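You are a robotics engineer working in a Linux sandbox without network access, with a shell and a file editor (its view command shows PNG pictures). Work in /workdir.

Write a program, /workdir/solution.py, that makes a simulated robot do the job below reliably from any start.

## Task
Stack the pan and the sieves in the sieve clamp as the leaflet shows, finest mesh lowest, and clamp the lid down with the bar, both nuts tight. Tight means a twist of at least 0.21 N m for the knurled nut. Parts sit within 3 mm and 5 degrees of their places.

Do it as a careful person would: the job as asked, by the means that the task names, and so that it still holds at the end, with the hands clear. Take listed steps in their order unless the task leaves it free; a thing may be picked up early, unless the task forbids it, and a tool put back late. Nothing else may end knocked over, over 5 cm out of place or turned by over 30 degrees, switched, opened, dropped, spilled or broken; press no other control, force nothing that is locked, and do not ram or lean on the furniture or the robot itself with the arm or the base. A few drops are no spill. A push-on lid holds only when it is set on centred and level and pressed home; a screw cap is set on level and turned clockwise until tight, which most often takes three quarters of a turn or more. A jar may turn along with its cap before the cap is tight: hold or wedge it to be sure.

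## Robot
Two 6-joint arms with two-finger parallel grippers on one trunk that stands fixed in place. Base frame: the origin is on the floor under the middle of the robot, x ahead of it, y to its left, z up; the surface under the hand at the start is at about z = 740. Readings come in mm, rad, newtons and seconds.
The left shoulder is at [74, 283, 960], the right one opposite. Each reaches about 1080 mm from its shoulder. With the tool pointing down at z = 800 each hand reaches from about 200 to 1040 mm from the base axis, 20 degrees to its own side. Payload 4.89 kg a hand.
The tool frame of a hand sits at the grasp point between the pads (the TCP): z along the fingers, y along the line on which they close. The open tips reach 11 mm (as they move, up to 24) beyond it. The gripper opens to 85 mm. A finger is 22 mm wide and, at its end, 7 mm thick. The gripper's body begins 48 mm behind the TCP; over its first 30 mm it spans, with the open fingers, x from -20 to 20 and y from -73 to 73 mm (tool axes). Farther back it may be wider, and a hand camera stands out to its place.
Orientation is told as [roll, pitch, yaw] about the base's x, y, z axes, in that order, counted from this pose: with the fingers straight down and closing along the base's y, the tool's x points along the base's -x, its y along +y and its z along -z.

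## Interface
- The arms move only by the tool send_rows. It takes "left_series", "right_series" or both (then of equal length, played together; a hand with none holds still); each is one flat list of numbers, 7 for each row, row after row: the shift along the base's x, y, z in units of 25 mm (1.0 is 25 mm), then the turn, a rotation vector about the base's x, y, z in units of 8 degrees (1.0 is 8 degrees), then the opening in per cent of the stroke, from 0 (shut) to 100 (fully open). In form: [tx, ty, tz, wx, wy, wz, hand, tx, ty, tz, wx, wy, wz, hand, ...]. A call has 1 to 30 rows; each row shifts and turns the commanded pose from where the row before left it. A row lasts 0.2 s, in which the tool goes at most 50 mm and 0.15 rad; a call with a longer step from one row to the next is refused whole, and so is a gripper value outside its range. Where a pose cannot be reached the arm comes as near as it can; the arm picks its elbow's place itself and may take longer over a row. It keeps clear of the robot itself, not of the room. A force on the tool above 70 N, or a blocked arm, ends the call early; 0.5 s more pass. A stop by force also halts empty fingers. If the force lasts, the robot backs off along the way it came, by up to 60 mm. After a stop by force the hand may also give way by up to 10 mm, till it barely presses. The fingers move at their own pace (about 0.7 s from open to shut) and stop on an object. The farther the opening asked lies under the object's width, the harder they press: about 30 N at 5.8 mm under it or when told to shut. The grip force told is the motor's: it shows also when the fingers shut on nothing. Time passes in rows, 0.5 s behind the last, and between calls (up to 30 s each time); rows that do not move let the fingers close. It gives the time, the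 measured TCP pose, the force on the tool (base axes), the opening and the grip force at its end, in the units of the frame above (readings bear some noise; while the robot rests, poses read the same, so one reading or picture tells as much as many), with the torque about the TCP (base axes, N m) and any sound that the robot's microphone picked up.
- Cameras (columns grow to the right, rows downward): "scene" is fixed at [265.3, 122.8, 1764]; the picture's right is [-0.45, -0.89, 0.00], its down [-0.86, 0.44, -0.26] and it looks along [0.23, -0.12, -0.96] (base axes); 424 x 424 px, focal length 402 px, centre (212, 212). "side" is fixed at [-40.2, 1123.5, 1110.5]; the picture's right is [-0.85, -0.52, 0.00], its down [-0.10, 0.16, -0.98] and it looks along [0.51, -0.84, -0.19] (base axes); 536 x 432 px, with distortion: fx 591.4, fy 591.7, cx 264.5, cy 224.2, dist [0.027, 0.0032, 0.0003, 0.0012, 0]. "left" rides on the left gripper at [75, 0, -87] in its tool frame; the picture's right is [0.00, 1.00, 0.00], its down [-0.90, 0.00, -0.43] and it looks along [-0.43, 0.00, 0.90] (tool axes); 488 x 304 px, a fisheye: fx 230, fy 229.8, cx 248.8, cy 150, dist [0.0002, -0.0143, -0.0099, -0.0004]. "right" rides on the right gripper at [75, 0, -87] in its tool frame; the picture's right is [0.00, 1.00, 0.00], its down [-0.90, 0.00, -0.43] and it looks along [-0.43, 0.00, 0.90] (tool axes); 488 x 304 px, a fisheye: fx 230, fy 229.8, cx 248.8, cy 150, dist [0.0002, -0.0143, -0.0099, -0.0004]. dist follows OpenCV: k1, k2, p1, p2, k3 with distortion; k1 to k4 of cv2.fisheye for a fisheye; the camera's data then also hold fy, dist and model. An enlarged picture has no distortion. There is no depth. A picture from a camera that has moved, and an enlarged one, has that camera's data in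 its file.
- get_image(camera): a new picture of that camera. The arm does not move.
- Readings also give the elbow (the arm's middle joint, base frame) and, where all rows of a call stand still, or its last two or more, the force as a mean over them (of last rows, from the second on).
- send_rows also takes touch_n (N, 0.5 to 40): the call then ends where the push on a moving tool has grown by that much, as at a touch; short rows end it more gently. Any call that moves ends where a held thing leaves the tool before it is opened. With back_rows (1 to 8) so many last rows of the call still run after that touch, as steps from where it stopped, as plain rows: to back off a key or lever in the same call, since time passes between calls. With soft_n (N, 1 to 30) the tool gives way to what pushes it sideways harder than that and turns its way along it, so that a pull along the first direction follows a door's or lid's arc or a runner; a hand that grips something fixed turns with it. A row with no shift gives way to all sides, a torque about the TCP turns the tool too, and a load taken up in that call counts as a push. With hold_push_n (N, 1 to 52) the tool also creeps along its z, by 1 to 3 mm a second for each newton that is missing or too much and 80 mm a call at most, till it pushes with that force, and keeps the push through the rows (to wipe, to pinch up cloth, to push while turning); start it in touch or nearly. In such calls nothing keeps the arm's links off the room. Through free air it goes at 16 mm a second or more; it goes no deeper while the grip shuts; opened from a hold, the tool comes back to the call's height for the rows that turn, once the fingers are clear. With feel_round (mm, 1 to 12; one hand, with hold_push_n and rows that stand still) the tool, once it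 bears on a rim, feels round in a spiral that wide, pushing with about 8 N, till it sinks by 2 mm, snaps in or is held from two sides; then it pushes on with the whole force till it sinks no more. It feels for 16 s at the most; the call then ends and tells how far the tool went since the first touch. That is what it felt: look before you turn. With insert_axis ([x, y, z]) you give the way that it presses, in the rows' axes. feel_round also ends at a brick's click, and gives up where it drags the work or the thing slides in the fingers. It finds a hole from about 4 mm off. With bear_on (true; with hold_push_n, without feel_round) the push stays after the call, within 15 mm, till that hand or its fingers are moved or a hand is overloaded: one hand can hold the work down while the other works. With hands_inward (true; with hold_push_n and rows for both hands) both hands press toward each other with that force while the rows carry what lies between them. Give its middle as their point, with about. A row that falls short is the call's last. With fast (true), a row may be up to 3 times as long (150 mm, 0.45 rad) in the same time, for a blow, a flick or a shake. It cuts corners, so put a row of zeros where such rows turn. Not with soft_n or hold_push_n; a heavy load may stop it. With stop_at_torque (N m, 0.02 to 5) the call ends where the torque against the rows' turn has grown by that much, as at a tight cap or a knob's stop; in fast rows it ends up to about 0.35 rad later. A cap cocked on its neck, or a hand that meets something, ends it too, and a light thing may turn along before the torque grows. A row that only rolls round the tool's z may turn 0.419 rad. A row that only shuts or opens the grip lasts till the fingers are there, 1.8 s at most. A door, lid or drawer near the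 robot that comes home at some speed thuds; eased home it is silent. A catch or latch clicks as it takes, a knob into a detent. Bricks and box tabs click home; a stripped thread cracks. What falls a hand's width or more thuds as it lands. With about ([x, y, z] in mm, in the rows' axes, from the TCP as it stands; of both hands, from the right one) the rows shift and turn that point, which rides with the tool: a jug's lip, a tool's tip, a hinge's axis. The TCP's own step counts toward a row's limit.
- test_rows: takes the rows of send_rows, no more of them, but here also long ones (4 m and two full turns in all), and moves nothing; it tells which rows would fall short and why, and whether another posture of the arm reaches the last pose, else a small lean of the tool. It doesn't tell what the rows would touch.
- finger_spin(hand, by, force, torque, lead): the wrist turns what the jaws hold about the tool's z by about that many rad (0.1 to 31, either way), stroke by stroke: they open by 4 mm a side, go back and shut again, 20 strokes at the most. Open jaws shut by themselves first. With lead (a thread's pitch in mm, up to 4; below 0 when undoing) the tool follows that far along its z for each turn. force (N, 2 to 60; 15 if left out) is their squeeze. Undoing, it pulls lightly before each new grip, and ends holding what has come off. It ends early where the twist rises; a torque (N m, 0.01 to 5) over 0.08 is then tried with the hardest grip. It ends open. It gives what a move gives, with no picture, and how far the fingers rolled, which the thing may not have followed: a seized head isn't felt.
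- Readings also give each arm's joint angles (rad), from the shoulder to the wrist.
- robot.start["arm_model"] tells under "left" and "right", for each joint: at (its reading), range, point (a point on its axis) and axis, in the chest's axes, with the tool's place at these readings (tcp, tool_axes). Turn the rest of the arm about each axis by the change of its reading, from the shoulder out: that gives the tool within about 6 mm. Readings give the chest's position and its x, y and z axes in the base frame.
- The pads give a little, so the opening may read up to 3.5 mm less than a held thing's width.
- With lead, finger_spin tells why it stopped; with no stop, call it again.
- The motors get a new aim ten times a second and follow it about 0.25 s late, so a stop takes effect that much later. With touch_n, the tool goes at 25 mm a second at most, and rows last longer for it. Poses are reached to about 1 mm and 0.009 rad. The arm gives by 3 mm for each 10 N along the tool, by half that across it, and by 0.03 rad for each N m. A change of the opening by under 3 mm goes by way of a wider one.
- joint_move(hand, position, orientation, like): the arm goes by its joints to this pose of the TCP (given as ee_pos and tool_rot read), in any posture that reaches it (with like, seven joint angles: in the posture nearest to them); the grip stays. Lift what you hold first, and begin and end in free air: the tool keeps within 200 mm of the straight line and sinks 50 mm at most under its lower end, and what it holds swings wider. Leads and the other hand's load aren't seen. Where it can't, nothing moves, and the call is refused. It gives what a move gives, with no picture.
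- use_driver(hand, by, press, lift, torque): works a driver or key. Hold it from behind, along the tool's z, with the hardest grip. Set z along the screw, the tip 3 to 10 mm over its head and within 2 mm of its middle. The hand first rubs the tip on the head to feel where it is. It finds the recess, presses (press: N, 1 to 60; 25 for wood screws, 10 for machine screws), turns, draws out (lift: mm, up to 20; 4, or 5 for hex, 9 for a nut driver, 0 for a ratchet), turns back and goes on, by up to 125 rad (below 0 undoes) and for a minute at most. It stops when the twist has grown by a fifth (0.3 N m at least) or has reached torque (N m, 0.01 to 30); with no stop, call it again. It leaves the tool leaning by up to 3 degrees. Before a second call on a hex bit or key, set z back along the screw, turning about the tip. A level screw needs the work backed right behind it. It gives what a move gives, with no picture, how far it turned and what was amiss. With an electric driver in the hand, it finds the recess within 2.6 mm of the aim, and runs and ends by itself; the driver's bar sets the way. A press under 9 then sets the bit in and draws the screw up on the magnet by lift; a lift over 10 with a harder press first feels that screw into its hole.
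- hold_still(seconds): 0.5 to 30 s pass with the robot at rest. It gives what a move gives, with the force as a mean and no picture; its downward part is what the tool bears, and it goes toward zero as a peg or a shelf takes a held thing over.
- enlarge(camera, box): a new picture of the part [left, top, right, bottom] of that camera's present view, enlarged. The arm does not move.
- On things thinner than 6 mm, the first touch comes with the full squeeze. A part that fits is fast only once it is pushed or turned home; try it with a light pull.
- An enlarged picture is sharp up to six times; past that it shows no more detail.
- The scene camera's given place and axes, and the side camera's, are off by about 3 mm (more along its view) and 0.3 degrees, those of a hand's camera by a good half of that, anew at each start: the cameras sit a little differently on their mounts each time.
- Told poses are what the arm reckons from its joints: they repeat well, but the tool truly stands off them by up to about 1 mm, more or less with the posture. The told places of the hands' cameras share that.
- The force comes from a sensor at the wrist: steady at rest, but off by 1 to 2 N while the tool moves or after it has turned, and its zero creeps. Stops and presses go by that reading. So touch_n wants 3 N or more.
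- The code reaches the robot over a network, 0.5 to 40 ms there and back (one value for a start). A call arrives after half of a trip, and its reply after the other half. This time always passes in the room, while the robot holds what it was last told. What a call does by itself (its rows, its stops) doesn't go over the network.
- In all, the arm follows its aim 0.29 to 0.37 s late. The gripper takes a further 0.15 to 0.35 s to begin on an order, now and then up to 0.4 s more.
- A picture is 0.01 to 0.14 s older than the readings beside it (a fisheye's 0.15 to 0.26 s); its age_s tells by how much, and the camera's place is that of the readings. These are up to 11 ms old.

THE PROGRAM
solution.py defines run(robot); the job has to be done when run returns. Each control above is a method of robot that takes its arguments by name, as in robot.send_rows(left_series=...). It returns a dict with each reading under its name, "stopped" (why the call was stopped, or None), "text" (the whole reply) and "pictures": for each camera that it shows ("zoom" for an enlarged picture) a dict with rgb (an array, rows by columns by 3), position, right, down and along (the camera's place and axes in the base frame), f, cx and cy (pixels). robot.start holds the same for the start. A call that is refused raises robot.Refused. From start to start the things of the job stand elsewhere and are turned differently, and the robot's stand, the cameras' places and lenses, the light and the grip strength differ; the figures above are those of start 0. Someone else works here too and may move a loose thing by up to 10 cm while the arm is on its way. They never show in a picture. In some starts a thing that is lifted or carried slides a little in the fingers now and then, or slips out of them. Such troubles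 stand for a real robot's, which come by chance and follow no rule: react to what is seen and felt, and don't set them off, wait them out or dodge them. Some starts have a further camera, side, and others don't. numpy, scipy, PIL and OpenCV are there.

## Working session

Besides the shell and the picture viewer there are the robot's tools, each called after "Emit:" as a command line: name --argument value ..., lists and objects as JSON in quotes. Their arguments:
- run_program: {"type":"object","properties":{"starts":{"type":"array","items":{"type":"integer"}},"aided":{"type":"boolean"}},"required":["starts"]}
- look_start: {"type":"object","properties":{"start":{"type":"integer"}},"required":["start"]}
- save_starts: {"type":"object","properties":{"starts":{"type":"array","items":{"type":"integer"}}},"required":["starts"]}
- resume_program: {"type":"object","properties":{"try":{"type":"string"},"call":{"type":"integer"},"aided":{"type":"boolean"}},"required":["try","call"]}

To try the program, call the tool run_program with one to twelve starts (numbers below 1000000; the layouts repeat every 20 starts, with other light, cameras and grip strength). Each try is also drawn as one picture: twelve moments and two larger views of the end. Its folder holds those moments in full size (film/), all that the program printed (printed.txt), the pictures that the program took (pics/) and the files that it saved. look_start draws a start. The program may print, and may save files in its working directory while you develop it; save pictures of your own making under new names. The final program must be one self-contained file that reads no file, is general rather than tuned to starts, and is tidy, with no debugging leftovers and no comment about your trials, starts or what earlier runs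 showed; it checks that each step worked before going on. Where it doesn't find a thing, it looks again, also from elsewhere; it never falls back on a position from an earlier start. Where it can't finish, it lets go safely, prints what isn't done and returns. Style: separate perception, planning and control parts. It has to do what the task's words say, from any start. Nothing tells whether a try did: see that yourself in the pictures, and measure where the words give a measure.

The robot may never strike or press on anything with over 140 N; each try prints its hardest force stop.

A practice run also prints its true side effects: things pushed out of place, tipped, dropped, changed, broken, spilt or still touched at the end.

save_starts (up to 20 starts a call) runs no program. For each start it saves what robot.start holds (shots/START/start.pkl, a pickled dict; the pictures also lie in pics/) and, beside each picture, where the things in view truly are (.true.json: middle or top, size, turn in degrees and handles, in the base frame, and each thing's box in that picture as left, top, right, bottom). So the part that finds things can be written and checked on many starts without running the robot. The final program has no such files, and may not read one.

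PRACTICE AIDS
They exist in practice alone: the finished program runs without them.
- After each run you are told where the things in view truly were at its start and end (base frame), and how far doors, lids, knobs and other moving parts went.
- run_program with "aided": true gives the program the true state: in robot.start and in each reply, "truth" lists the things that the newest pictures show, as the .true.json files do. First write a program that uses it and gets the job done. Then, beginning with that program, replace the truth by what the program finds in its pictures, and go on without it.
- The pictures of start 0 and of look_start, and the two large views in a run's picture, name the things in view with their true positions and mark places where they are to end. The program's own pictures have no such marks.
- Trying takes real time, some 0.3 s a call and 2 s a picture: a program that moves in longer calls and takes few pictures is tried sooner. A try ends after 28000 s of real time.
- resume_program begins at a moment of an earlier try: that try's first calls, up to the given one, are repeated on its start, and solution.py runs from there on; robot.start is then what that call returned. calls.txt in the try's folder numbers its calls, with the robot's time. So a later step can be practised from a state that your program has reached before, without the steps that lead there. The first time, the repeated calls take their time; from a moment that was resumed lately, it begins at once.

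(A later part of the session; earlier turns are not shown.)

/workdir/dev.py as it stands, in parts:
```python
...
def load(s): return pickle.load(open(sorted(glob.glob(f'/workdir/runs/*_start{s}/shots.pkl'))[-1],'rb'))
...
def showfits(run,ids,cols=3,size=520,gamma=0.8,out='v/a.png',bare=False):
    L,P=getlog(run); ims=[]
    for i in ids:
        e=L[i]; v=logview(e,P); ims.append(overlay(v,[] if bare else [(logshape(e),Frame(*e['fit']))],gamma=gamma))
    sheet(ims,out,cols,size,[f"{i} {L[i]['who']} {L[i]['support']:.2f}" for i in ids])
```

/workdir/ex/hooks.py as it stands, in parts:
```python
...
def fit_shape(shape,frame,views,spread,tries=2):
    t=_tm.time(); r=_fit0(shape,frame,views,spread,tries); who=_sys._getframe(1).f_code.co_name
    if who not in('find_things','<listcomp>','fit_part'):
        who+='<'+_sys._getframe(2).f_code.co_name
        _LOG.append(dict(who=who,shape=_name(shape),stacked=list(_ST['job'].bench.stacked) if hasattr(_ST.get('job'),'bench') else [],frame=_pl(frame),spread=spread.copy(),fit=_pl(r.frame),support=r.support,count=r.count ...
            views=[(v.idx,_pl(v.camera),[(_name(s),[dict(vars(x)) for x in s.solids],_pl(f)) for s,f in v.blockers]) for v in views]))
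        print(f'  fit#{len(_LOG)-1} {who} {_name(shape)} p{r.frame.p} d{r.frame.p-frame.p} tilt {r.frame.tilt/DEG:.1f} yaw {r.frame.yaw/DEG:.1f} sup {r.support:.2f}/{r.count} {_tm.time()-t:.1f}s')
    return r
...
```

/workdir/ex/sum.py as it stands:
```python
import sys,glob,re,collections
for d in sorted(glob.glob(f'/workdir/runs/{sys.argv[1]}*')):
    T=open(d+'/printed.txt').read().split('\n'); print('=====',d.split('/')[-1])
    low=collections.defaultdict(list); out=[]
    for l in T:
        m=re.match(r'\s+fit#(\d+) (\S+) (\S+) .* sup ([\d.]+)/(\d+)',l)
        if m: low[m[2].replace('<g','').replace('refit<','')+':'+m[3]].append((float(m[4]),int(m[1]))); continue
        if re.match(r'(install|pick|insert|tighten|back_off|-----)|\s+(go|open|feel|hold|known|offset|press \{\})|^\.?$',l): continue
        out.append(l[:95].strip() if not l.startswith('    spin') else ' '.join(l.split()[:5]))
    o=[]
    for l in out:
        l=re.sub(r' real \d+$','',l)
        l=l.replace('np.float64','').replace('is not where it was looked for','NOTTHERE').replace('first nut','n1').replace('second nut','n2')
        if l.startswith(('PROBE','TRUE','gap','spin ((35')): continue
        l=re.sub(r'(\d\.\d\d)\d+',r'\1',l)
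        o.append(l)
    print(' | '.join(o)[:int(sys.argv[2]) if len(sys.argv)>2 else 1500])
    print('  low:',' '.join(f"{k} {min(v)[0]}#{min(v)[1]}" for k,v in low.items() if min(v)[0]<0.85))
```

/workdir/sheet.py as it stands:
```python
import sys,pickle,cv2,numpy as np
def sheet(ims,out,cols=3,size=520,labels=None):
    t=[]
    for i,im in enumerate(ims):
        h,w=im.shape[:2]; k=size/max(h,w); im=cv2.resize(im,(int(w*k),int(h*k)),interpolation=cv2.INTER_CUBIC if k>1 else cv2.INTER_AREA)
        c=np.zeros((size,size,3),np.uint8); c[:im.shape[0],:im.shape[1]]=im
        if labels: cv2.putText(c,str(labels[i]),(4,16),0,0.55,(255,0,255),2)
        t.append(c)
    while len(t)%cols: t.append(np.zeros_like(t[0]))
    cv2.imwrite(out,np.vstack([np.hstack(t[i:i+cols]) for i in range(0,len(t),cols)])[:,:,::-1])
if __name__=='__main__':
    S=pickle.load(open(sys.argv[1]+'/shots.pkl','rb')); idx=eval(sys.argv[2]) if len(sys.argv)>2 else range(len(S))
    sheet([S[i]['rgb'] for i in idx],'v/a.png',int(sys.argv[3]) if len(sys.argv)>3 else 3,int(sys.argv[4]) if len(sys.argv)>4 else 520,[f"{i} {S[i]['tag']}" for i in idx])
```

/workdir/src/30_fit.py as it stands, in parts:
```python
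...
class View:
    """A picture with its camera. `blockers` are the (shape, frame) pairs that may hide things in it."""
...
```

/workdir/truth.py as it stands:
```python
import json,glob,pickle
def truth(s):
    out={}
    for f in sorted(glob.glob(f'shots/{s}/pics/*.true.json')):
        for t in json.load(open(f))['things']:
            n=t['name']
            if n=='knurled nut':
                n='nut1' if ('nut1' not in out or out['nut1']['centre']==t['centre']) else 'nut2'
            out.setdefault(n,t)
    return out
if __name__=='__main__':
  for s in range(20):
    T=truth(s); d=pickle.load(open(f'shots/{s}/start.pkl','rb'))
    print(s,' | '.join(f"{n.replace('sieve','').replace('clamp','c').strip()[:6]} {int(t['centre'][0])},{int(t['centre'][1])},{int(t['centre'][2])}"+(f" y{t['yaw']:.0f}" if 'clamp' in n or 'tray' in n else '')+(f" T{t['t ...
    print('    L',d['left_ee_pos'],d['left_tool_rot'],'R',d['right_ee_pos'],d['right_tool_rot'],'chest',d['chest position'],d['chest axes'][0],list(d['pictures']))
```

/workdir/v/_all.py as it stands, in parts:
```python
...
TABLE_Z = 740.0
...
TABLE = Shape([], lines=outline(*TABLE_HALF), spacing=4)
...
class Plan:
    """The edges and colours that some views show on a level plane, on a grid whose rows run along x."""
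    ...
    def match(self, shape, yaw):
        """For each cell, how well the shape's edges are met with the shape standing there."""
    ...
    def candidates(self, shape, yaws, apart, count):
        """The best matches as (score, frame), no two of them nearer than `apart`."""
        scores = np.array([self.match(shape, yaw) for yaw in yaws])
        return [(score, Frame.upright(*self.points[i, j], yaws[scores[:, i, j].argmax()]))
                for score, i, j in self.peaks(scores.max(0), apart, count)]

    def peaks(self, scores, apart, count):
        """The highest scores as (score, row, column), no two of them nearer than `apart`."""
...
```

```bash
cd /workdir && python3 ex/sum.py 023 2200 | sed -E 's/\| (spin|twist)[^|]*//g'; for s in 158 160 161; do echo == $s; grep -v '^    open\|^    go\|leaflet\|known' runs/023_start$s/printed.txt | tail -32 | cut -c1-170 | head -28; done
```

```text
===== 023_start158
survey | DROP bar 0.15 [ 551.5 -235.1  872.6] | SOUND ['heard: thud'] | survey | DROP bar 0.46 [ 606.7 -155.   958.7] | SOUND ['heard: thud'] | survey | DROP n1 0.21 [ 654.3 -350.1  804.5] | survey | DROP n1 0.97 [ 765.6    4.5 1024. ] | SOUND ['heard: thud'] | survey | search_likely n1 | drag n1 | n1: there is no room for the fingers round the n1 | drag n1 | n1: there is no room for the fingers round the n1 | drag n1 | n1: there is no room for the fingers round the n1 | drag n1 | n1: there is no room for the fingers round the n1 | drag n1 | n1: there is no room for the fingers round the n1 | drag n1 | n1: there is no room for the fingers round the n1 | drag n1 | n1: there is no room for the fingers round the n1 | drag n1 | n1: there is no room for the fingers round the n1 | gave up on the n1 | Not done: the n1 is not in the clamp; the n2 is not in the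 clamp; the n1 | END real 1856 cpu 889 | 
  low: fit_from<fit_part:SIEVE 0.23#94 fit_from<fit_part:NUT 0.0#337 inspect:NUT 0.0#393
===== 023_start159
survey | DROP bar 0.42 [ 513.9 -222.4  999.5] | SOUND ['heard: thud'] | survey | DROP bar 0.28 [ 581.8 -205.4  904.6] | SOUND ['heard: thud'] | survey | DROP n1 0.31 [ 468.1 -204.7  834.1] | SOUND ['heard: thud'] | survey | DROP n1 0.71 [ 661.6  -73.  1001.5] | survey | search_likely n1 | drag n1 | n1: the n1 can be neither grasped nor slid as it lies | drag n1 | n1: the n1 can be neither grasped nor slid as it lies | drag n1 | n1: the n1 can be neither grasped nor slid as it lies | drag n1 | n1: the n1 can be neither grasped nor slid as it lies | drag n1 | n1: the n1 can be neither grasped nor slid as it lies | drag n1 | n1: the n1 can be neither grasped nor slid as it lies | drag n1 | n1: the n1 can be neither grasped nor slid as it lies | drag n1 | n1: the n1 can be neither grasped nor slid as it lies | gave up on the n1 | Not done: the n1 is not in the clamp; the n2 is not in the clamp; the n1 | END real 821 cpu 226 | 
  low: fit_from<fit_part:SIEVE 0.35#167 fit_from<fit_part:LID 0.84#257 measure_hold:LID 0.79#261 fit_from<fit_part:NUT 0.0#339 inspect:NUT 0.65#395
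===== 023_start160
survey | DROP bar 0.46 [435.4 -72.  972.6] | SOUND ['heard: thud'] | survey | DROP bar 0.9 [ 509.7   61.1 1001.6] | survey | DROP n1 0.61 [581.7 -26.3 963.8] | SOUND ['heard: thud'] | survey | search_likely n1 | drag n1 | n1: there is no room for the fingers round the n1 | drag n1 | n1: there is no room for the fingers round the n1 | drag n1 | n1: there is no room for the fingers round the n1 | drag n1 | n1: there is no room for the fingers round the n1 | drag n1 | n1: there is no room for the fingers round the n1 | drag n1 | n1: there is no room for the fingers round the n1 | drag n1 | n1: there is no room for the fingers round the n1 | drag n1 | n1: there is no room for the fingers round the n1 | gave up on the n1 | Not done: the n1 is not in the clamp; the n2 is not in the clamp; the n1 | END real 2504 cpu 1557 | 
  low: fit_from<fit_part:SIEVE 0.25#170 check_clamp:CLAMP+ 0.79#178 sight<sight_seat:CLAMP 0.83#37 fit_from<fit_part:BAR 0.8#279 inspect:BAR 0.8#283 hover:BAR 0.84#284 measure_hold:BAR 0.84#288 fit_from<fit_part:NUT 0.0#326 inspect:NUT 0.76#373
===== 023_start161
survey | set_aside left | drag purple sieve | purple sieve: there is no room for the fingers round the purple sieve | drag purple sieve | purple sieve: there is no room for the fingers round the purple sieve | drag purple sieve | purple sieve: there is no room for the fingers round the purple sieve | drag purple sieve | purple sieve: there is no room for the fingers round the purple sieve | drag purple sieve | purple sieve: there is no room for the fingers round the purple sieve | drag purple sieve | purple sieve: there is no room for the fingers round the purple sieve | drag purple sieve | purple sieve: there is no room for the fingers round the purple sieve | drag purple sieve |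 purple sieve: there is no room for the fingers round the purple sieve | gave up on the purple sieve | Not done: the purple sieve is not in the clamp; the blue sieve is not in the clamp; the green s | END real 2004 cpu 1398 | 
  low: find_leaflet<survey:LEAFLET 0.53#2 fit_from<fit_part:SIEVE 0.42#56
== 158
drag first nut real 1585
first nut: there is no room for the fingers round the first nut
back_off real 1708
install first nut real 1717
pick first nut real 1717
  fit#562 fit_from<fit_part NUT p[ 956.2 -330.6  757.2] d[-0.5  0.4 -0.4] tilt 1.2 yaw -0.1 sup 1.00/128 0.3s
  fit#563 fit_from<fit_part NUT p[ 956.3 -330.5  757.1] d[-0.4  0.5 -0.5] tilt 1.0 yaw -0.1 sup 1.00/128 0.7s
  fit#564 fit_from<fit_part NUT p[ 956.2 -330.6  757.2] d[-0.5  0.4  0.2] tilt 1.5 yaw -0.0 sup 1.00/128 0.2s
  fit#565 fit_from<fit_part NUT p[ 954.4 -339.4  765.9] d[-2.3 -2.3  7.5] tilt 35.2 yaw -9.4 sup 0.89/122 0.2s
  fit#566 fit_from<fit_part NUT p[ 955.8 -337.3  762. ] d[-5.2 -2.   3.6] tilt 34.5 yaw -32.1 sup 0.74/126 0.2s
  fit#567 fit_from<fit_part NUT p[ 958.8 -334.8  758.2] d[-3.9 -3.8 -0.2] tilt 43.5 yaw -39.4 sup 0.65/128 0.2s
  fit#568 fit_from<fit_part NUT p[ 955.9 -333.   762.1] d[-5.  -6.2  3.7] tilt 15.9 yaw 17.4 sup 0.63/133 0.2s
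  fit#569 fit_from<fit_part NUT p[ 956.  -331.2  758.2] d[-0.7 -6.1 -0.2] tilt 2.7 yaw 9.3 sup 0.99/128 0.2s
  fit#570 fit_from<fit_part NUT p[ 956.1 -330.5  757.1] d[ 3.6 -3.7 -1.3] tilt 3.4 yaw 5.0 sup 0.98/127 0.2s
  fit#571 fit_from<fit_part NUT p[ 954.3 -339.4  765.9] d[ 3.6 -8.3  7.5] tilt 32.5 yaw 64.6 sup 0.90/123 0.2s
  fit#572 fit_from<fit_part NUT p[ 954.4 -339.2  765.5] d[ 2.  -3.9  7.1] tilt 34.8 yaw 33.3 sup 0.86/122 0.2s
  fit#573 fit_from<fit_part NUT p[ 954.9 -338.2  757. ] d[-1.7  1.4  2. ] tilt 70.4 yaw -10.6 sup 0.71/128 0.2s
  fit#574 fit_from<fit_part NUT p[ 955.  -339.1  758.3] d[-7.7 -2.   3.3] tilt 71.3 yaw -60.2 sup 0.71/128 0.2s
  fit#575 fit_from<fit_part NUT p[ 958.2 -334.2  757.4] d[-6.9 -3.1  2.4] tilt 88.1 yaw 2.7 sup 0.63/164 0.2s
  fit#576 fit_from<fit_part NUT p[ 956.7 -329.7  756.2] d[-6.  -4.7  1.2] tilt 108.2 yaw 24.3 sup 0.64/176 0.2s
  fit#577 fit_from<fit_part NUT p[ 957.5 -321.   753. ] d[ 0.8  1.5 -2. ] tilt 89.6 yaw -3.3 sup 0.44/165 0.2s
  fit#578 fit_from<fit_part NUT p[ 952.7 -330.9  755.3] d[ 2.  -5.9  0.3] tilt 115.1 yaw -3.9 sup 0.52/169 0.2s
  fit#579 fit_from<fit_part NUT p[ 948.2 -331.5  753.2] d[-0.  -0.4 -1.8] tilt 90.7 yaw 0.6 sup 0.41/155 0.2s
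  fit#580 fit_from<fit_part NUT p[ 953.8 -339.6  759.3] d[ 3.2 -2.6  4.3] tilt 72.4 yaw 32.9 sup 0.66/128 0.2s
  fit#581 fit_from<fit_part NUT p[ 956.3 -330.6  745.7] d[-0.3  0.5  5.7] tilt 178.3 yaw -58.0 sup 0.72/176 0.2s
  fit#582 inspect NUT p[ 956.2 -330.6  757.2] d[-0.5  0.4 -0.4] tilt 1.2 yaw -0.1 sup 1.00/128 4.8s
drag first nut real 1729
first nut: there is no room for the fingers round the first nut
== 160
drag first nut real 2103
first nut: there is no room for the fingers round the first nut
back_off real 2283
install first nut real 2298
pick first nut real 2298
  fit#542 fit_from<fit_part NUT p[ 622.1 -242.3  759.5] d[-0.5 -1.  -0.2] tilt 0.6 yaw 0.3 sup 0.99/127 0.2s
  fit#543 fit_from<fit_part NUT p[ 622.1 -242.3  759.5] d[-0.5 -1.  -0.2] tilt 0.6 yaw 0.3 sup 0.99/127 0.4s
  fit#544 fit_from<fit_part NUT p[ 622.3 -242.7  759.2] d[-0.3 -1.3 -1.8] tilt 1.7 yaw -0.0 sup 0.98/127 0.1s
  fit#545 fit_from<fit_part NUT p[ 623.  -251.9  757.2] d[ 0.4 -4.6 -5.2] tilt 40.6 yaw -2.4 sup 0.40/153 0.1s
  fit#546 fit_from<fit_part NUT p[ 622.4 -242.6  759.4] d[-4.4  3.  -3. ] tilt 6.6 yaw 11.5 sup 0.80/127 0.1s
  fit#547 fit_from<fit_part NUT p[ 622.4 -238.2  759.1] d[-6.1  3.1 -3.3] tilt 39.4 yaw 70.1 sup 0.78/124 0.1s
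  fit#548 fit_from<fit_part NUT p[ 621.4 -236.4  761.7] d[-5.4  0.8 -0.7] tilt 38.5 yaw 40.1 sup 0.84/119 0.1s
  fit#549 fit_from<fit_part NUT p[ 621.5 -237.   760.6] d[-1.1 -1.6 -1.8] tilt 39.9 yaw -0.9 sup 0.83/120 0.1s
  fit#550 fit_from<fit_part NUT p[ 621.1 -236.4  761.6] d[ 2.8  0.7 -0.8] tilt 38.5 yaw -24.6 sup 0.82/119 0.1s
  fit#551 fit_from<fit_part NUT p[ 621.1 -236.1  762.2] d[ 4.5  5.2 -0.2] tilt 37.6 yaw -65.3 sup 0.82/120 0.1s
  fit#552 fit_from<fit_part NUT p[ 622.  -242.1  759.9] d[ 3.7  3.5 -2.5] tilt 0.9 yaw -5.8 sup 0.99/127 0.1s
  fit#553 fit_from<fit_part NUT p[ 622.  -243.5  758. ] d[-0.6  6.4 -1. ] tilt 98.1 yaw 4.1 sup 0.62/175 0.1s
  fit#554 fit_from<fit_part NUT p[ 622.5 -243.3  758.2] d[-6.1  4.1 -0.8] tilt 98.1 yaw -29.0 sup 0.66/176 0.1s
  fit#555 fit_from<fit_part NUT p[ 624.7 -241.3  755.3] d[-6.3  0.  -3.7] tilt 86.7 yaw -1.3 sup 0.63/164 0.1s
  fit#556 fit_from<fit_part NUT p[ 623.8 -234.6  760. ] d[-4.8  0.7  1. ] tilt 68.0 yaw 21.6 sup 0.48/128 0.1s
  fit#557 fit_from<fit_part NUT p[ 620.7 -233.   759.1] d[-1.8 -0.1  0.1] tilt 82.1 yaw 8.1 sup 0.63/127 0.1s
  fit#558 fit_from<fit_part NUT p[ 620.7 -233.7  758.4] d[ 4.2  1.7 -0.6] tilt 81.1 yaw -38.4 sup 0.62/127 0.1s
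  fit#559 fit_from<fit_part NUT p[ 606.8 -241.7  755. ] d[-7.3 -0.4 -4. ] tilt 88.8 yaw 4.5 sup 0.47/166 0.1s
  fit#560 fit_from<fit_part NUT p[ 619.2 -243.6  754.6] d[ 2.6  3.7 -4.4] tilt 110.4 yaw 5.4 sup 0.54/168 0.1s
  fit#561 fit_from<fit_part NUT p[ 622.  -242.3  748.7] d[-0.6 -0.9  4.7] tilt 178.4 yaw 116.2 sup 0.71/176 0.1s
  fit#562 inspect NUT p[ 622.1 -242.3  759.6] d[-0.5 -0.9 -0.1] tilt 0.6 yaw 0.3 sup 0.99/127 2.8s
drag first nut real 2308
first nut: there is no room for the fingers round the first nut
== 161
  fit#276 fit_from<fit_part SIEVE p[861.5 -59.6 768.4] d[-1.3  4.7 -7.6] tilt 0.3 yaw 1.1 sup 0.95/204 0.1s
  fit#277 fit_from<fit_part SIEVE p[861.5 -59.6 768.4] d[-4.2  3.5 -7.6] tilt 0.3 yaw 0.7 sup 0.96/204 0.1s
  fit#278 fit_from<fit_part SIEVE p[861.5 -59.6 768.4] d[-5.4  0.7 -7.6] tilt 0.3 yaw 0.3 sup 0.95/204 0.1s
  fit#279 fit_from<fit_part SIEVE p[861.4 -59.6 768.6] d[-4.3 -2.2 -7.4] tilt 0.4 yaw -0.6 sup 0.93/204 0.1s
  fit#280 fit_from<fit_part SIEVE p[861.7 -59.7 768.6] d[-1.1 -3.5 -7.4] tilt 1.1 yaw -3.0 sup 0.92/204 0.1s
  fit#281 fit_from<fit_part SIEVE p[848.8 -54.  778.8] d[-11.1   3.3   2.8] tilt 17.6 yaw 8.7 sup 0.68/197 0.1s
  fit#282 fit_from<fit_part SIEVE p[848.7 -54.3 777.5] d[-10.    5.9   1.5] tilt 22.5 yaw -9.6 sup 0.55/190 0.1s
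  fit#283 fit_from<fit_part SIEVE p[861.7 -59.7 768.1] d[ 1.8  3.4 -7.9] tilt 0.1 yaw 0.5 sup 0.95/204 0.1s
  fit#284 fit_from<fit_part SIEVE p[855.6 -58.9 776.7] d[-7.2  9.2 -5.3] tilt 13.5 yaw -2.7 sup 0.63/204 0.1s
  fit#285 fit_from<fit_part SIEVE p[858.5 -58.9 771.7] d[ -9.8   6.9 -10.3] tilt 24.1 yaw 0.6 sup 0.60/226 0.1s
  fit#286 fit_from<fit_part SIEVE p[855.5 -54.8 780.9] d[-15.2   5.4  -1.1] tilt 8.3 yaw 9.7 sup 0.65/205 0.1s
  fit#287 fit_from<fit_part SIEVE p[856.4 -55.  779.3] d[-12.   -0.3  -2.7] tilt 13.2 yaw 18.2 sup 0.65/205 0.1s
  fit#288 fit_from<fit_part SIEVE p[851.2 -52.8 773. ] d[-11.6  -0.3  -9. ] tilt 36.8 yaw 33.9 sup 0.68/199 0.1s
  fit#289 fit_from<fit_part SIEVE p[848.5 -54.  776.5] d[-8.7  0.8 -5.5] tilt 34.9 yaw 10.8 sup 0.67/183 0.1s
  fit#290 fit_from<fit_part SIEVE p[847.5 -54.  779.5] d[-7.5  6.2 -2.5] tilt 21.4 yaw -14.3 sup 0.62/194 0.1s
  fit#291 fit_from<fit_part SIEVE p[849.8 -58.7 772.7] d[-7.5  7.  -9.3] tilt 32.3 yaw -24.7 sup 0.65/201 0.1s
  fit#292 fit_from<fit_part SIEVE p[861.5 -73.7 779.8] d[-1.3  0.5  1.8] tilt 90.2 yaw 0.3 sup 0.52/269 0.1s
  fit#293 fit_from<fit_part SIEVE p[870.5 -62.5 772.6] d[-2.2  7.6 -5.4] tilt 101.9 yaw 19.5 sup 0.58/312 0.1s
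  fit#294 fit_from<fit_part SIEVE p[871.8 -63.3 769.7] d[-5.  -3.1 -8.3] tilt 102.5 yaw -21.1 sup 0.58/313 0.1s
  fit#295 fit_from<fit_part SIEVE p[871.6 -49.6 779.4] d[-1.1  0.8  1.4] tilt 90.6 yaw -0.1 sup 0.43/270 0.1s
  fit#296 fit_from<fit_part SIEVE p[847.4 -47.2 773.4] d[-15.3  -0.9  -4.6] tilt 70.3 yaw 33.5 sup 0.56/220 0.1s
  fit#297 fit_from<fit_part SIEVE p[846.3 -54.2 769.4] d[-6.6 -3.9 -8.6] tilt 85.0 yaw 13.9 sup 0.53/225 0.1s
  fit#298 fit_from<fit_part SIEVE p[847.8 -54.7 767. ] d[ -1.    5.6 -11. ] tilt 87.6 yaw -19.3 sup 0.60/228 0.1s
  fit#299 fit_from<fit_part SIEVE p[840.1 -57.3 776.3] d[-12.7  12.8  -1.7] tilt 70.8 yaw -36.4 sup 0.53/219 0.1s
  fit#300 fit_from<fit_part SIEVE p[861.3 -59.4 747.5] d[-1.5  0.9  7.5] tilt 171.7 yaw 144.5 sup 0.63/344 0.1s
  fit#301 inspect SIEVE p[861.9 -59.8 767.7] d[-0.9  0.5  0.7] tilt 0.1 yaw 0.0 sup 0.96/204 3.1s
drag purple sieve real 1833
purple sieve: there is no room for the fingers round the purple sieve
```

```bash
cd /workdir && sed -i "s/if who not in('find_things','<listcomp>','fit_part'):/if who not in('find_things','<listcomp>','fit_part','fit_from'):/" ex/hooks.py && grep -h "LEAFLET" runs/01[5-9]*/printed.txt runs/02[1-3]*/printed.txt | awk '{print $(NF-1)}' | cut -d/ -f1 | sort | uniq -c | tr '\n' ';'; grep LEAFLET runs/023_start161/printed.txt runs/021_start141/printed.txt; python3 - <<'E'
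exec(open('dev.py').read())
showfits('023_start161',[2],size=848,cols=1)
E
```

```text
      1 0.53;      1 0.78;      1 0.80;      4 0.85;      8 0.86;      2 0.87;      3 0.88;      1 0.89;      1 0.90;      4 0.91;     14 0.92;     13 0.93;     23 0.94;     18 0.95;     28 0.96;     23 0.97;      8 0.98;      1 0.99;runs/023_start161/printed.txt:  fit#2 find_leaflet<survey LEAFLET p[805.4 -95.  742. ] d[0.4 5.  0. ] tilt 60.0 yaw -1.9 sup 0.53/338 0.6s
runs/021_start141/printed.txt:  fit#2 find_leaflet<survey LEAFLET p[923.9 -84.5 742.1] d[ 6.9 19.5  0.1] tilt 60.0 yaw 0.2 sup 0.97/266 0.8s
runs/021_start141/printed.txt:  fit#53 find_leaflet<survey LEAFLET p[924.1 -84.7 742.1] d[ 7.1 19.3  0.1] tilt 60.0 yaw 0.3 sup 0.96/266 0.6s
```

View /workdir/v/a.png

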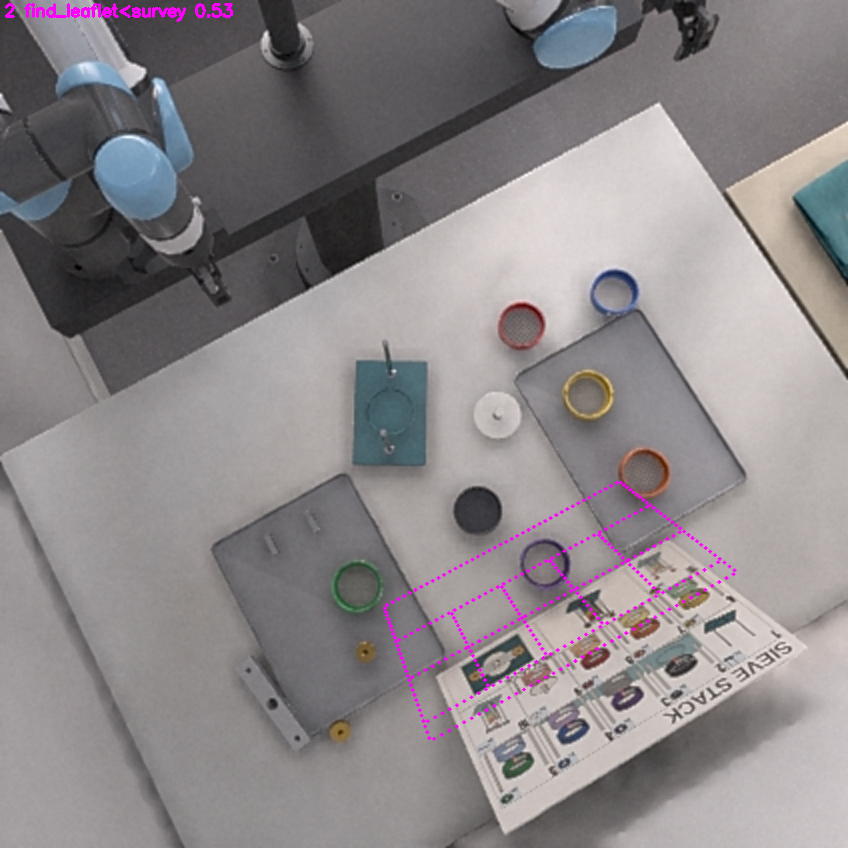

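Emit:
save_starts --starts '[161,162,163,164,165,166,167,168,169,170,171,172,173,174,175,176,177,178,179,180]'

```text
shots/161: start.pkl, pics/000_scene.true.json, pics/000_right.true.json, pics/000_left.true.json, pics/000_side.true.json
shots/162: start.pkl, pics/000_scene.true.json, pics/000_right.true.json, pics/000_left.true.json, pics/000_side.true.json
shots/163: start.pkl, pics/000_scene.true.json, pics/000_right.true.json, pics/000_left.true.json, pics/000_side.true.json
shots/164: start.pkl, pics/000_scene.true.json, pics/000_right.true.json, pics/000_left.true.json, pics/000_side.true.json
shots/165: start.pkl, pics/000_scene.true.json, pics/000_right.true.json, pics/000_left.true.json, pics/000_side.true.json
shots/166: start.pkl, pics/000_scene.true.json, pics/000_right.true.json, pics/000_left.true.json, pics/000_side.true.json
shots/167: start.pkl, pics/000_scene.true.json, pics/000_right.true.json, pics/000_left.true.json, pics/000_side.true.json
shots/168: start.pkl, pics/000_scene.true.json, pics/000_right.true.json, pics/000_left.true.json, pics/000_side.true.json
shots/169: start.pkl, pics/000_scene.true.json, pics/000_right.true.json, pics/000_left.true.json, pics/000_side.true.json
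shots/170: start.pkl, pics/000_scene.true.json, pics/000_right.true.json, pics/000_left.true.json, pics/000_side.true.json
shots/171: start.pkl, pics/000_scene.true.json, pics/000_right.true.json, pics/000_left.true.json, pics/000_side.true.json
shots/172: start.pkl, pics/000_scene.true.json, pics/000_right.true.json, pics/000_left.true.json, pics/000_side.true.json
shots/173: start.pkl, pics/000_scene.true.json, pics/000_right.true.json, pics/000_left.true.json, pics/000_side.true.json
shots/174: start.pkl, pics/000_scene.true.json, pics/000_right.true.json, pics/000_left.true.json, pics/000_side.true.json
shots/175: start.pkl, pics/000_scene.true.json, pics/000_right.true.json, pics/000_left.true.json, pics/000_side.true.json
shots/176: start.pkl, pics/000_scene.true.json, pics/000_right.true.json, pics/000_left.true.json, pics/000_side.true.json
shots/177: start.pkl, pics/000_scene.true.json, pics/000_right.true.json, pics/000_left.true.json, pics/000_side.true.json
shots/178: start.pkl, pics/000_scene.true.json, pics/000_right.true.json, pics/000_left.true.json, pics/000_side.true.json
shots/179: start.pkl, pics/000_scene.true.json, pics/000_right.true.json, pics/000_left.true.json, pics/000_side.true.json
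shots/180: start.pkl, pics/000_scene.true.json, pics/000_right.true.json, pics/000_left.true.json, pics/000_side.true.json
```

Emit:
save_starts --starts '[181,182,183,184,185,186,187,188,189,190,191,192,193,194,195,196,197,198,199,200]'

```text
shots/181: start.pkl, pics/000_scene.true.json, pics/000_right.true.json, pics/000_left.true.json, pics/000_side.true.json
shots/182: start.pkl, pics/000_scene.true.json, pics/000_right.true.json, pics/000_left.true.json, pics/000_side.true.json
shots/183: start.pkl, pics/000_scene.true.json, pics/000_right.true.json, pics/000_left.true.json, pics/000_side.true.json
shots/184: start.pkl, pics/000_scene.true.json, pics/000_right.true.json, pics/000_left.true.json, pics/000_side.true.json
shots/185: start.pkl, pics/000_scene.true.json, pics/000_right.true.json, pics/000_left.true.json, pics/000_side.true.json
shots/186: start.pkl, pics/000_scene.true.json, pics/000_right.true.json, pics/000_left.true.json, pics/000_side.true.json
shots/187: start.pkl, pics/000_scene.true.json, pics/000_right.true.json, pics/000_left.true.json, pics/000_side.true.json
shots/188: start.pkl, pics/000_scene.true.json, pics/000_right.true.json, pics/000_left.true.json, pics/000_side.true.json
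shots/189: start.pkl, pics/000_scene.true.json, pics/000_right.true.json, pics/000_left.true.json, pics/000_side.true.json
shots/190: start.pkl, pics/000_scene.true.json, pics/000_right.true.json, pics/000_left.true.json, pics/000_side.true.json
shots/191: start.pkl, pics/000_scene.true.json, pics/000_right.true.json, pics/000_left.true.json, pics/000_side.true.json
shots/192: start.pkl, pics/000_scene.true.json, pics/000_right.true.json, pics/000_left.true.json, pics/000_side.true.json
shots/193: start.pkl, pics/000_scene.true.json, pics/000_right.true.json, pics/000_left.true.json, pics/000_side.true.json
shots/194: start.pkl, pics/000_scene.true.json, pics/000_right.true.json, pics/000_left.true.json, pics/000_side.true.json
shots/195: start.pkl, pics/000_scene.true.json, pics/000_right.true.json, pics/000_left.true.json, pics/000_side.true.json
shots/196: start.pkl, pics/000_scene.true.json, pics/000_right.true.json, pics/000_left.true.json, pics/000_side.true.json
shots/197: start.pkl, pics/000_scene.true.json, pics/000_right.true.json, pics/000_left.true.json, pics/000_side.true.json
shots/198: start.pkl, pics/000_scene.true.json, pics/000_right.true.json, pics/000_left.true.json, pics/000_side.true.json
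shots/199: start.pkl, pics/000_scene.true.json, pics/000_right.true.json, pics/000_left.true.json, pics/000_side.true.json
shots/200: start.pkl, pics/000_scene.true.json, pics/000_right.true.json, pics/000_left.true.json, pics/000_side.true.json
```

```bash
cd /workdir && cat > ex/t4.py <<'E'
exec(open('dev.py').read())
from multiprocessing import Pool
cv2.setNumThreads(1)
def one(s):
    out=[]
    S=load(100+s)
    sets=[[S[4]]]+[[pickle.load(open(f'shots/{k}/start.pkl','rb'))['pictures'][c] for c in ('scene','left','right')] for k in (s,160+(s or 20),180+(s or 20))]
    for pics in sets:
        c=Plan([View(p) for p in pics],(100,-1100),(1400,1100),TABLE_Z,4.0).candidates(TABLE,[0],30,2)
        out.append(f"{c[0][1].p[0]:.0f},{c[0][1].p[1]:.0f} {c[0][0]:.2f}/{c[1][0]:.2f}")
    return f'{s} '+' | '.join(out)
print('\n'.join(Pool(2).map(one,range(20))))
E
python3 ex/t4.py
```

```text
0 668,48 0.30/0.27 | 664,48 0.37/0.26 | 600,48 0.37/0.35 | 664,48 0.32/0.27
1 720,-100 0.40/0.31 | 720,-108 0.43/0.30 | 600,-100 0.36/0.35 | 716,-100 0.44/0.33
2 720,-104 0.57/0.43 | 720,-100 0.32/0.25 | 716,-100 0.37/0.31 | 728,-100 0.42/0.32
3 664,-4 0.40/0.33 | 660,-4 0.38/0.32 | 668,-4 0.35/0.33 | 672,-4 0.39/0.29
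4 624,52 0.36/0.34 | 620,44 0.43/0.37 | 616,48 0.32/0.27 | 592,48 0.31/0.29
5 716,-8 0.28/0.25 | 720,-4 0.40/0.27 | 724,-4 0.40/0.28 | 716,0 0.39/0.28
6 668,48 0.22/0.20 | 668,52 0.30/0.24 | 676,48 0.36/0.30 | 660,48 0.28/0.21
7 660,-60 0.53/0.36 | 664,-52 0.35/0.27 | 668,-52 0.38/0.27 | 660,-52 0.40/0.34
8 668,-44 0.54/0.40 | 668,-48 0.39/0.30 | 660,-52 0.41/0.32 | 672,-48 0.41/0.33
9 668,40 0.38/0.29 | 664,48 0.41/0.34 | 664,48 0.40/0.32 | 660,52 0.40/0.31
10 668,0 0.43/0.33 | 668,-4 0.39/0.32 | 668,-4 0.42/0.39 | 564,0 0.32/0.31
11 596,-4 0.35/0.32 | 620,0 0.38/0.29 | 620,0 0.41/0.31 | 624,-4 0.36/0.33
12 612,-96 0.42/0.37 | 616,-100 0.40/0.35 | 624,-104 0.36/0.28 | 620,-104 0.40/0.38
13 592,-52 0.34/0.34 | 584,-52 0.30/0.28 | 668,-52 0.35/0.31 | 660,-52 0.33/0.24
14 664,-56 0.37/0.28 | 668,-52 0.40/0.36 | 672,-52 0.36/0.27 | 660,-52 0.45/0.38
15 676,-160 0.38/0.30 | 664,-148 0.38/0.29 | 668,-152 0.37/0.28 | 668,-152 0.43/0.33
16 668,-152 0.40/0.38 | 668,-140 0.35/0.30 | 676,-152 0.35/0.27 | 664,-144 0.38/0.28
17 612,-68 0.28/0.24 | 624,-56 0.37/0.23 | 592,-52 0.34/0.33 | 588,-52 0.29/0.29
18 672,-56 0.47/0.35 | 672,-52 0.33/0.27 | 668,-52 0.32/0.23 | 660,-56 0.37/0.31
19 672,-52 0.29/0.23 | 676,-52 0.33/0.25 | 668,-48 0.32/0.24 | 672,-52 0.35/0.27
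```

```bash
cd /workdir && cat > ex/t5.py <<'E'
exec(open('dev.py').read())
ims=[];lab=[]
for k in (180,161,184,190,13,197,191,166,172,175,162,165):
    pics=[pickle.load(open(f'shots/{k}/start.pkl','rb'))['pictures'][c] for c in ('scene','left','right')]
    p=Plan([View(x) for x in pics],(100,-1100),(1400,1100),TABLE_Z,4.0)
    im=np.clip(np.exp(p.colours)*180,0,255).astype('u1'); im[(p.colours==0).all(2)]=(0,0,90)
    ims.append(np.ascontiguousarray(im[::-1,::-1])); lab.append(str(k))
rows=[np.hstack(ims[i:i+3]) for i in range(0,12,3)]
cv2.imwrite('v/a.png',np.vstack(rows)[...,::-1])
E
python3 ex/t5.py
```

```text
(no output)
```

View /workdir/v/a.png

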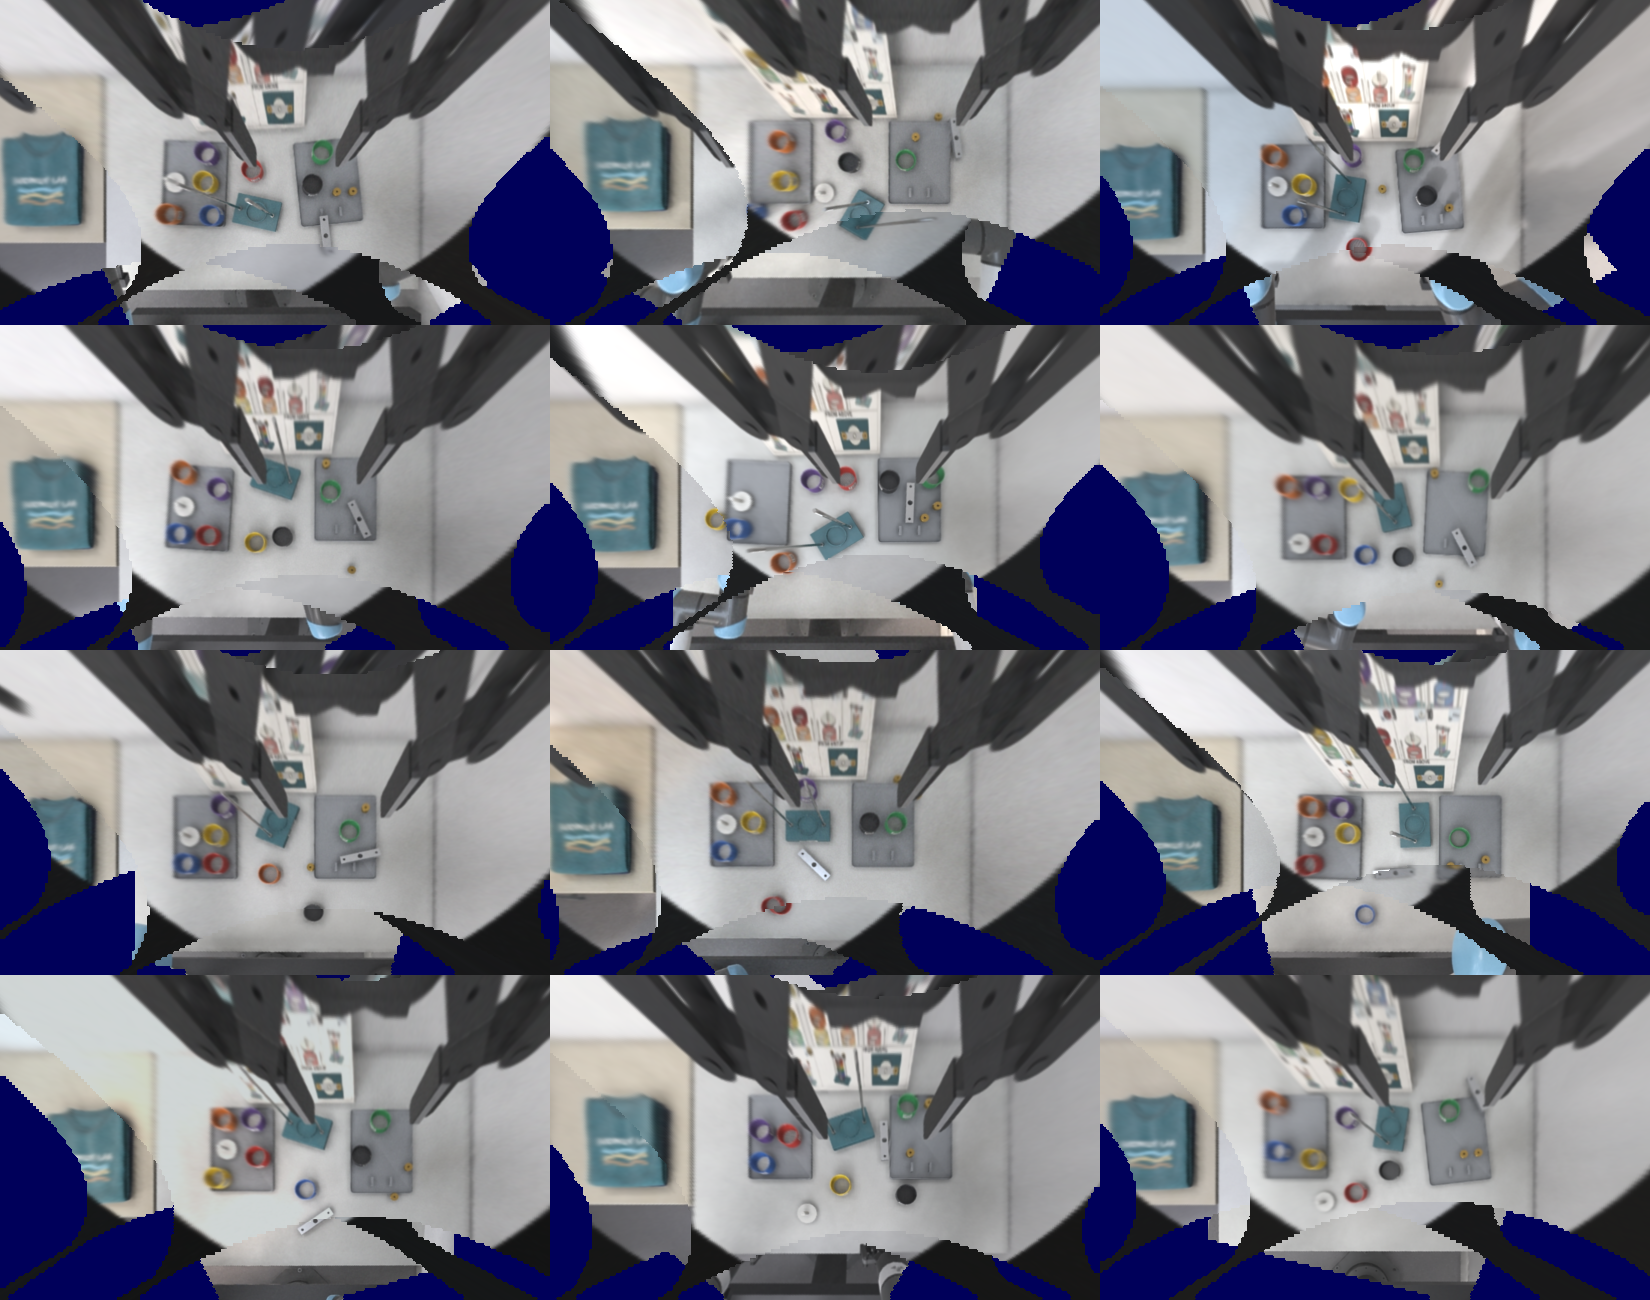

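```bash
cd /workdir && cat > ex/t4.py <<'E'
exec(open('dev.py').read())
from multiprocessing import Pool
cv2.setNumThreads(1)
def ft(views):
    scores=0
    for view in views:
        plan=Plan([view],(100,-1100),(1400,1100),TABLE_Z,4.0)
        bright=cv2.dilate(np.clip((plan.colours.mean(2)+TH)/0.15,0,1),np.ones((5,5)))
        plan.field*=bright[...,None]
        scores=scores+plan.match(TABLE,0)
    return [(s,plan.points[i,j]) for s,i,j in plan.peaks(scores,30,2)]
TH=float(sys.argv[1])
def one(s):
    out=[]
    S=load(100+s)
    sets=[[S[4]],[S[4],S[1],S[3]]]+[[pickle.load(open(f'shots/{k}/start.pkl','rb'))['pictures'][c] for c in ('scene','left','right')] for k in (s,160+(s or 20),180+(s or 20))]
    for pics in sets:
        c=ft([View(p) for p in pics])
        out.append(f"{c[0][1][0]:.0f},{c[0][1][1]:.0f} {c[0][0]:.2f}/{c[1][0]:.2f}")
    return f'{s} '+' | '.join(out)
print('\n'.join(Pool(2).map(one,range(20))))
E
python3 ex/t4.py 0.35
```

```text
0 668,48 0.30/0.24 | 668,48 0.56/0.48 | 664,48 0.52/0.37 | 672,48 0.54/0.46 | 664,48 0.39/0.39
1 720,-100 0.40/0.29 | 720,-100 0.63/0.54 | 720,-108 0.57/0.46 | 496,-100 0.59/0.57 | 716,-100 0.66/0.47
2 720,-104 0.55/0.41 | 720,-104 0.98/0.70 | 720,-100 0.53/0.43 | 716,-100 0.77/0.67 | 728,-100 0.72/0.53
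3 664,-4 0.39/0.33 | 664,-4 0.64/0.61 | 660,0 0.59/0.50 | 668,-4 0.54/0.53 | 672,-4 0.48/0.44
4 624,52 0.30/0.23 | 624,52 0.48/0.44 | 620,44 0.64/0.47 | 900,48 0.39/0.39 | 596,48 0.48/0.47
5 872,-196 0.19/0.18 | 496,-4 0.47/0.41 | 720,-4 0.63/0.50 | 724,-4 0.60/0.47 | 716,0 0.66/0.52
6 668,48 0.21/0.20 | 964,48 0.49/0.47 | 960,52 0.49/0.46 | 676,48 0.66/0.57 | 960,48 0.41/0.36
7 664,-56 0.42/0.30 | 664,-56 0.62/0.51 | 444,-52 0.46/0.39 | 668,-52 0.57/0.52 | 664,-56 0.64/0.55
8 668,-44 0.48/0.33 | 668,-44 0.61/0.53 | 668,-52 0.53/0.46 | 660,-52 0.56/0.46 | 672,-48 0.64/0.49
9 668,40 0.36/0.26 | 668,52 0.64/0.62 | 664,48 0.56/0.50 | 664,48 0.57/0.49 | 660,52 0.57/0.47
10 668,4 0.40/0.32 | 668,0 0.64/0.54 | 668,-4 0.55/0.44 | 668,-4 0.60/0.46 | 664,0 0.57/0.48
11 620,-4 0.32/0.25 | 384,-4 0.52/0.51 | 400,-4 0.48/0.48 | 620,0 0.45/0.45 | 624,-4 0.50/0.42
12 612,-96 0.39/0.29 | 612,-96 0.64/0.61 | 616,-100 0.60/0.49 | 624,-104 0.53/0.43 | 620,-84 0.59/0.51
13 664,-52 0.34/0.26 | 440,-52 0.58/0.58 | 436,-52 0.48/0.39 | 448,-52 0.49/0.46 | 452,-52 0.47/0.46
14 664,-56 0.30/0.25 | 664,-52 0.52/0.48 | 668,-52 0.53/0.47 | 672,-52 0.52/0.43 | 660,-52 0.66/0.48
15 676,-160 0.37/0.25 | 440,-156 0.49/0.48 | 664,-148 0.46/0.43 | 668,-152 0.48/0.42 | 668,-152 0.66/0.53
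16 668,-148 0.33/0.31 | 672,-148 0.60/0.51 | 668,-140 0.48/0.43 | 676,-148 0.54/0.40 | 664,-144 0.52/0.39
17 612,-276 0.20/0.17 | 616,-52 0.38/0.37 | 624,-56 0.48/0.38 | 620,-52 0.46/0.37 | 392,-52 0.47/0.41
18 672,-56 0.44/0.32 | 672,-52 0.65/0.55 | 448,-52 0.50/0.50 | 668,-52 0.44/0.40 | 660,-52 0.56/0.46
19 672,-52 0.26/0.21 | 672,-52 0.52/0.47 | 676,-52 0.40/0.38 | 668,-52 0.45/0.38 | 672,-52 0.50/0.39
```

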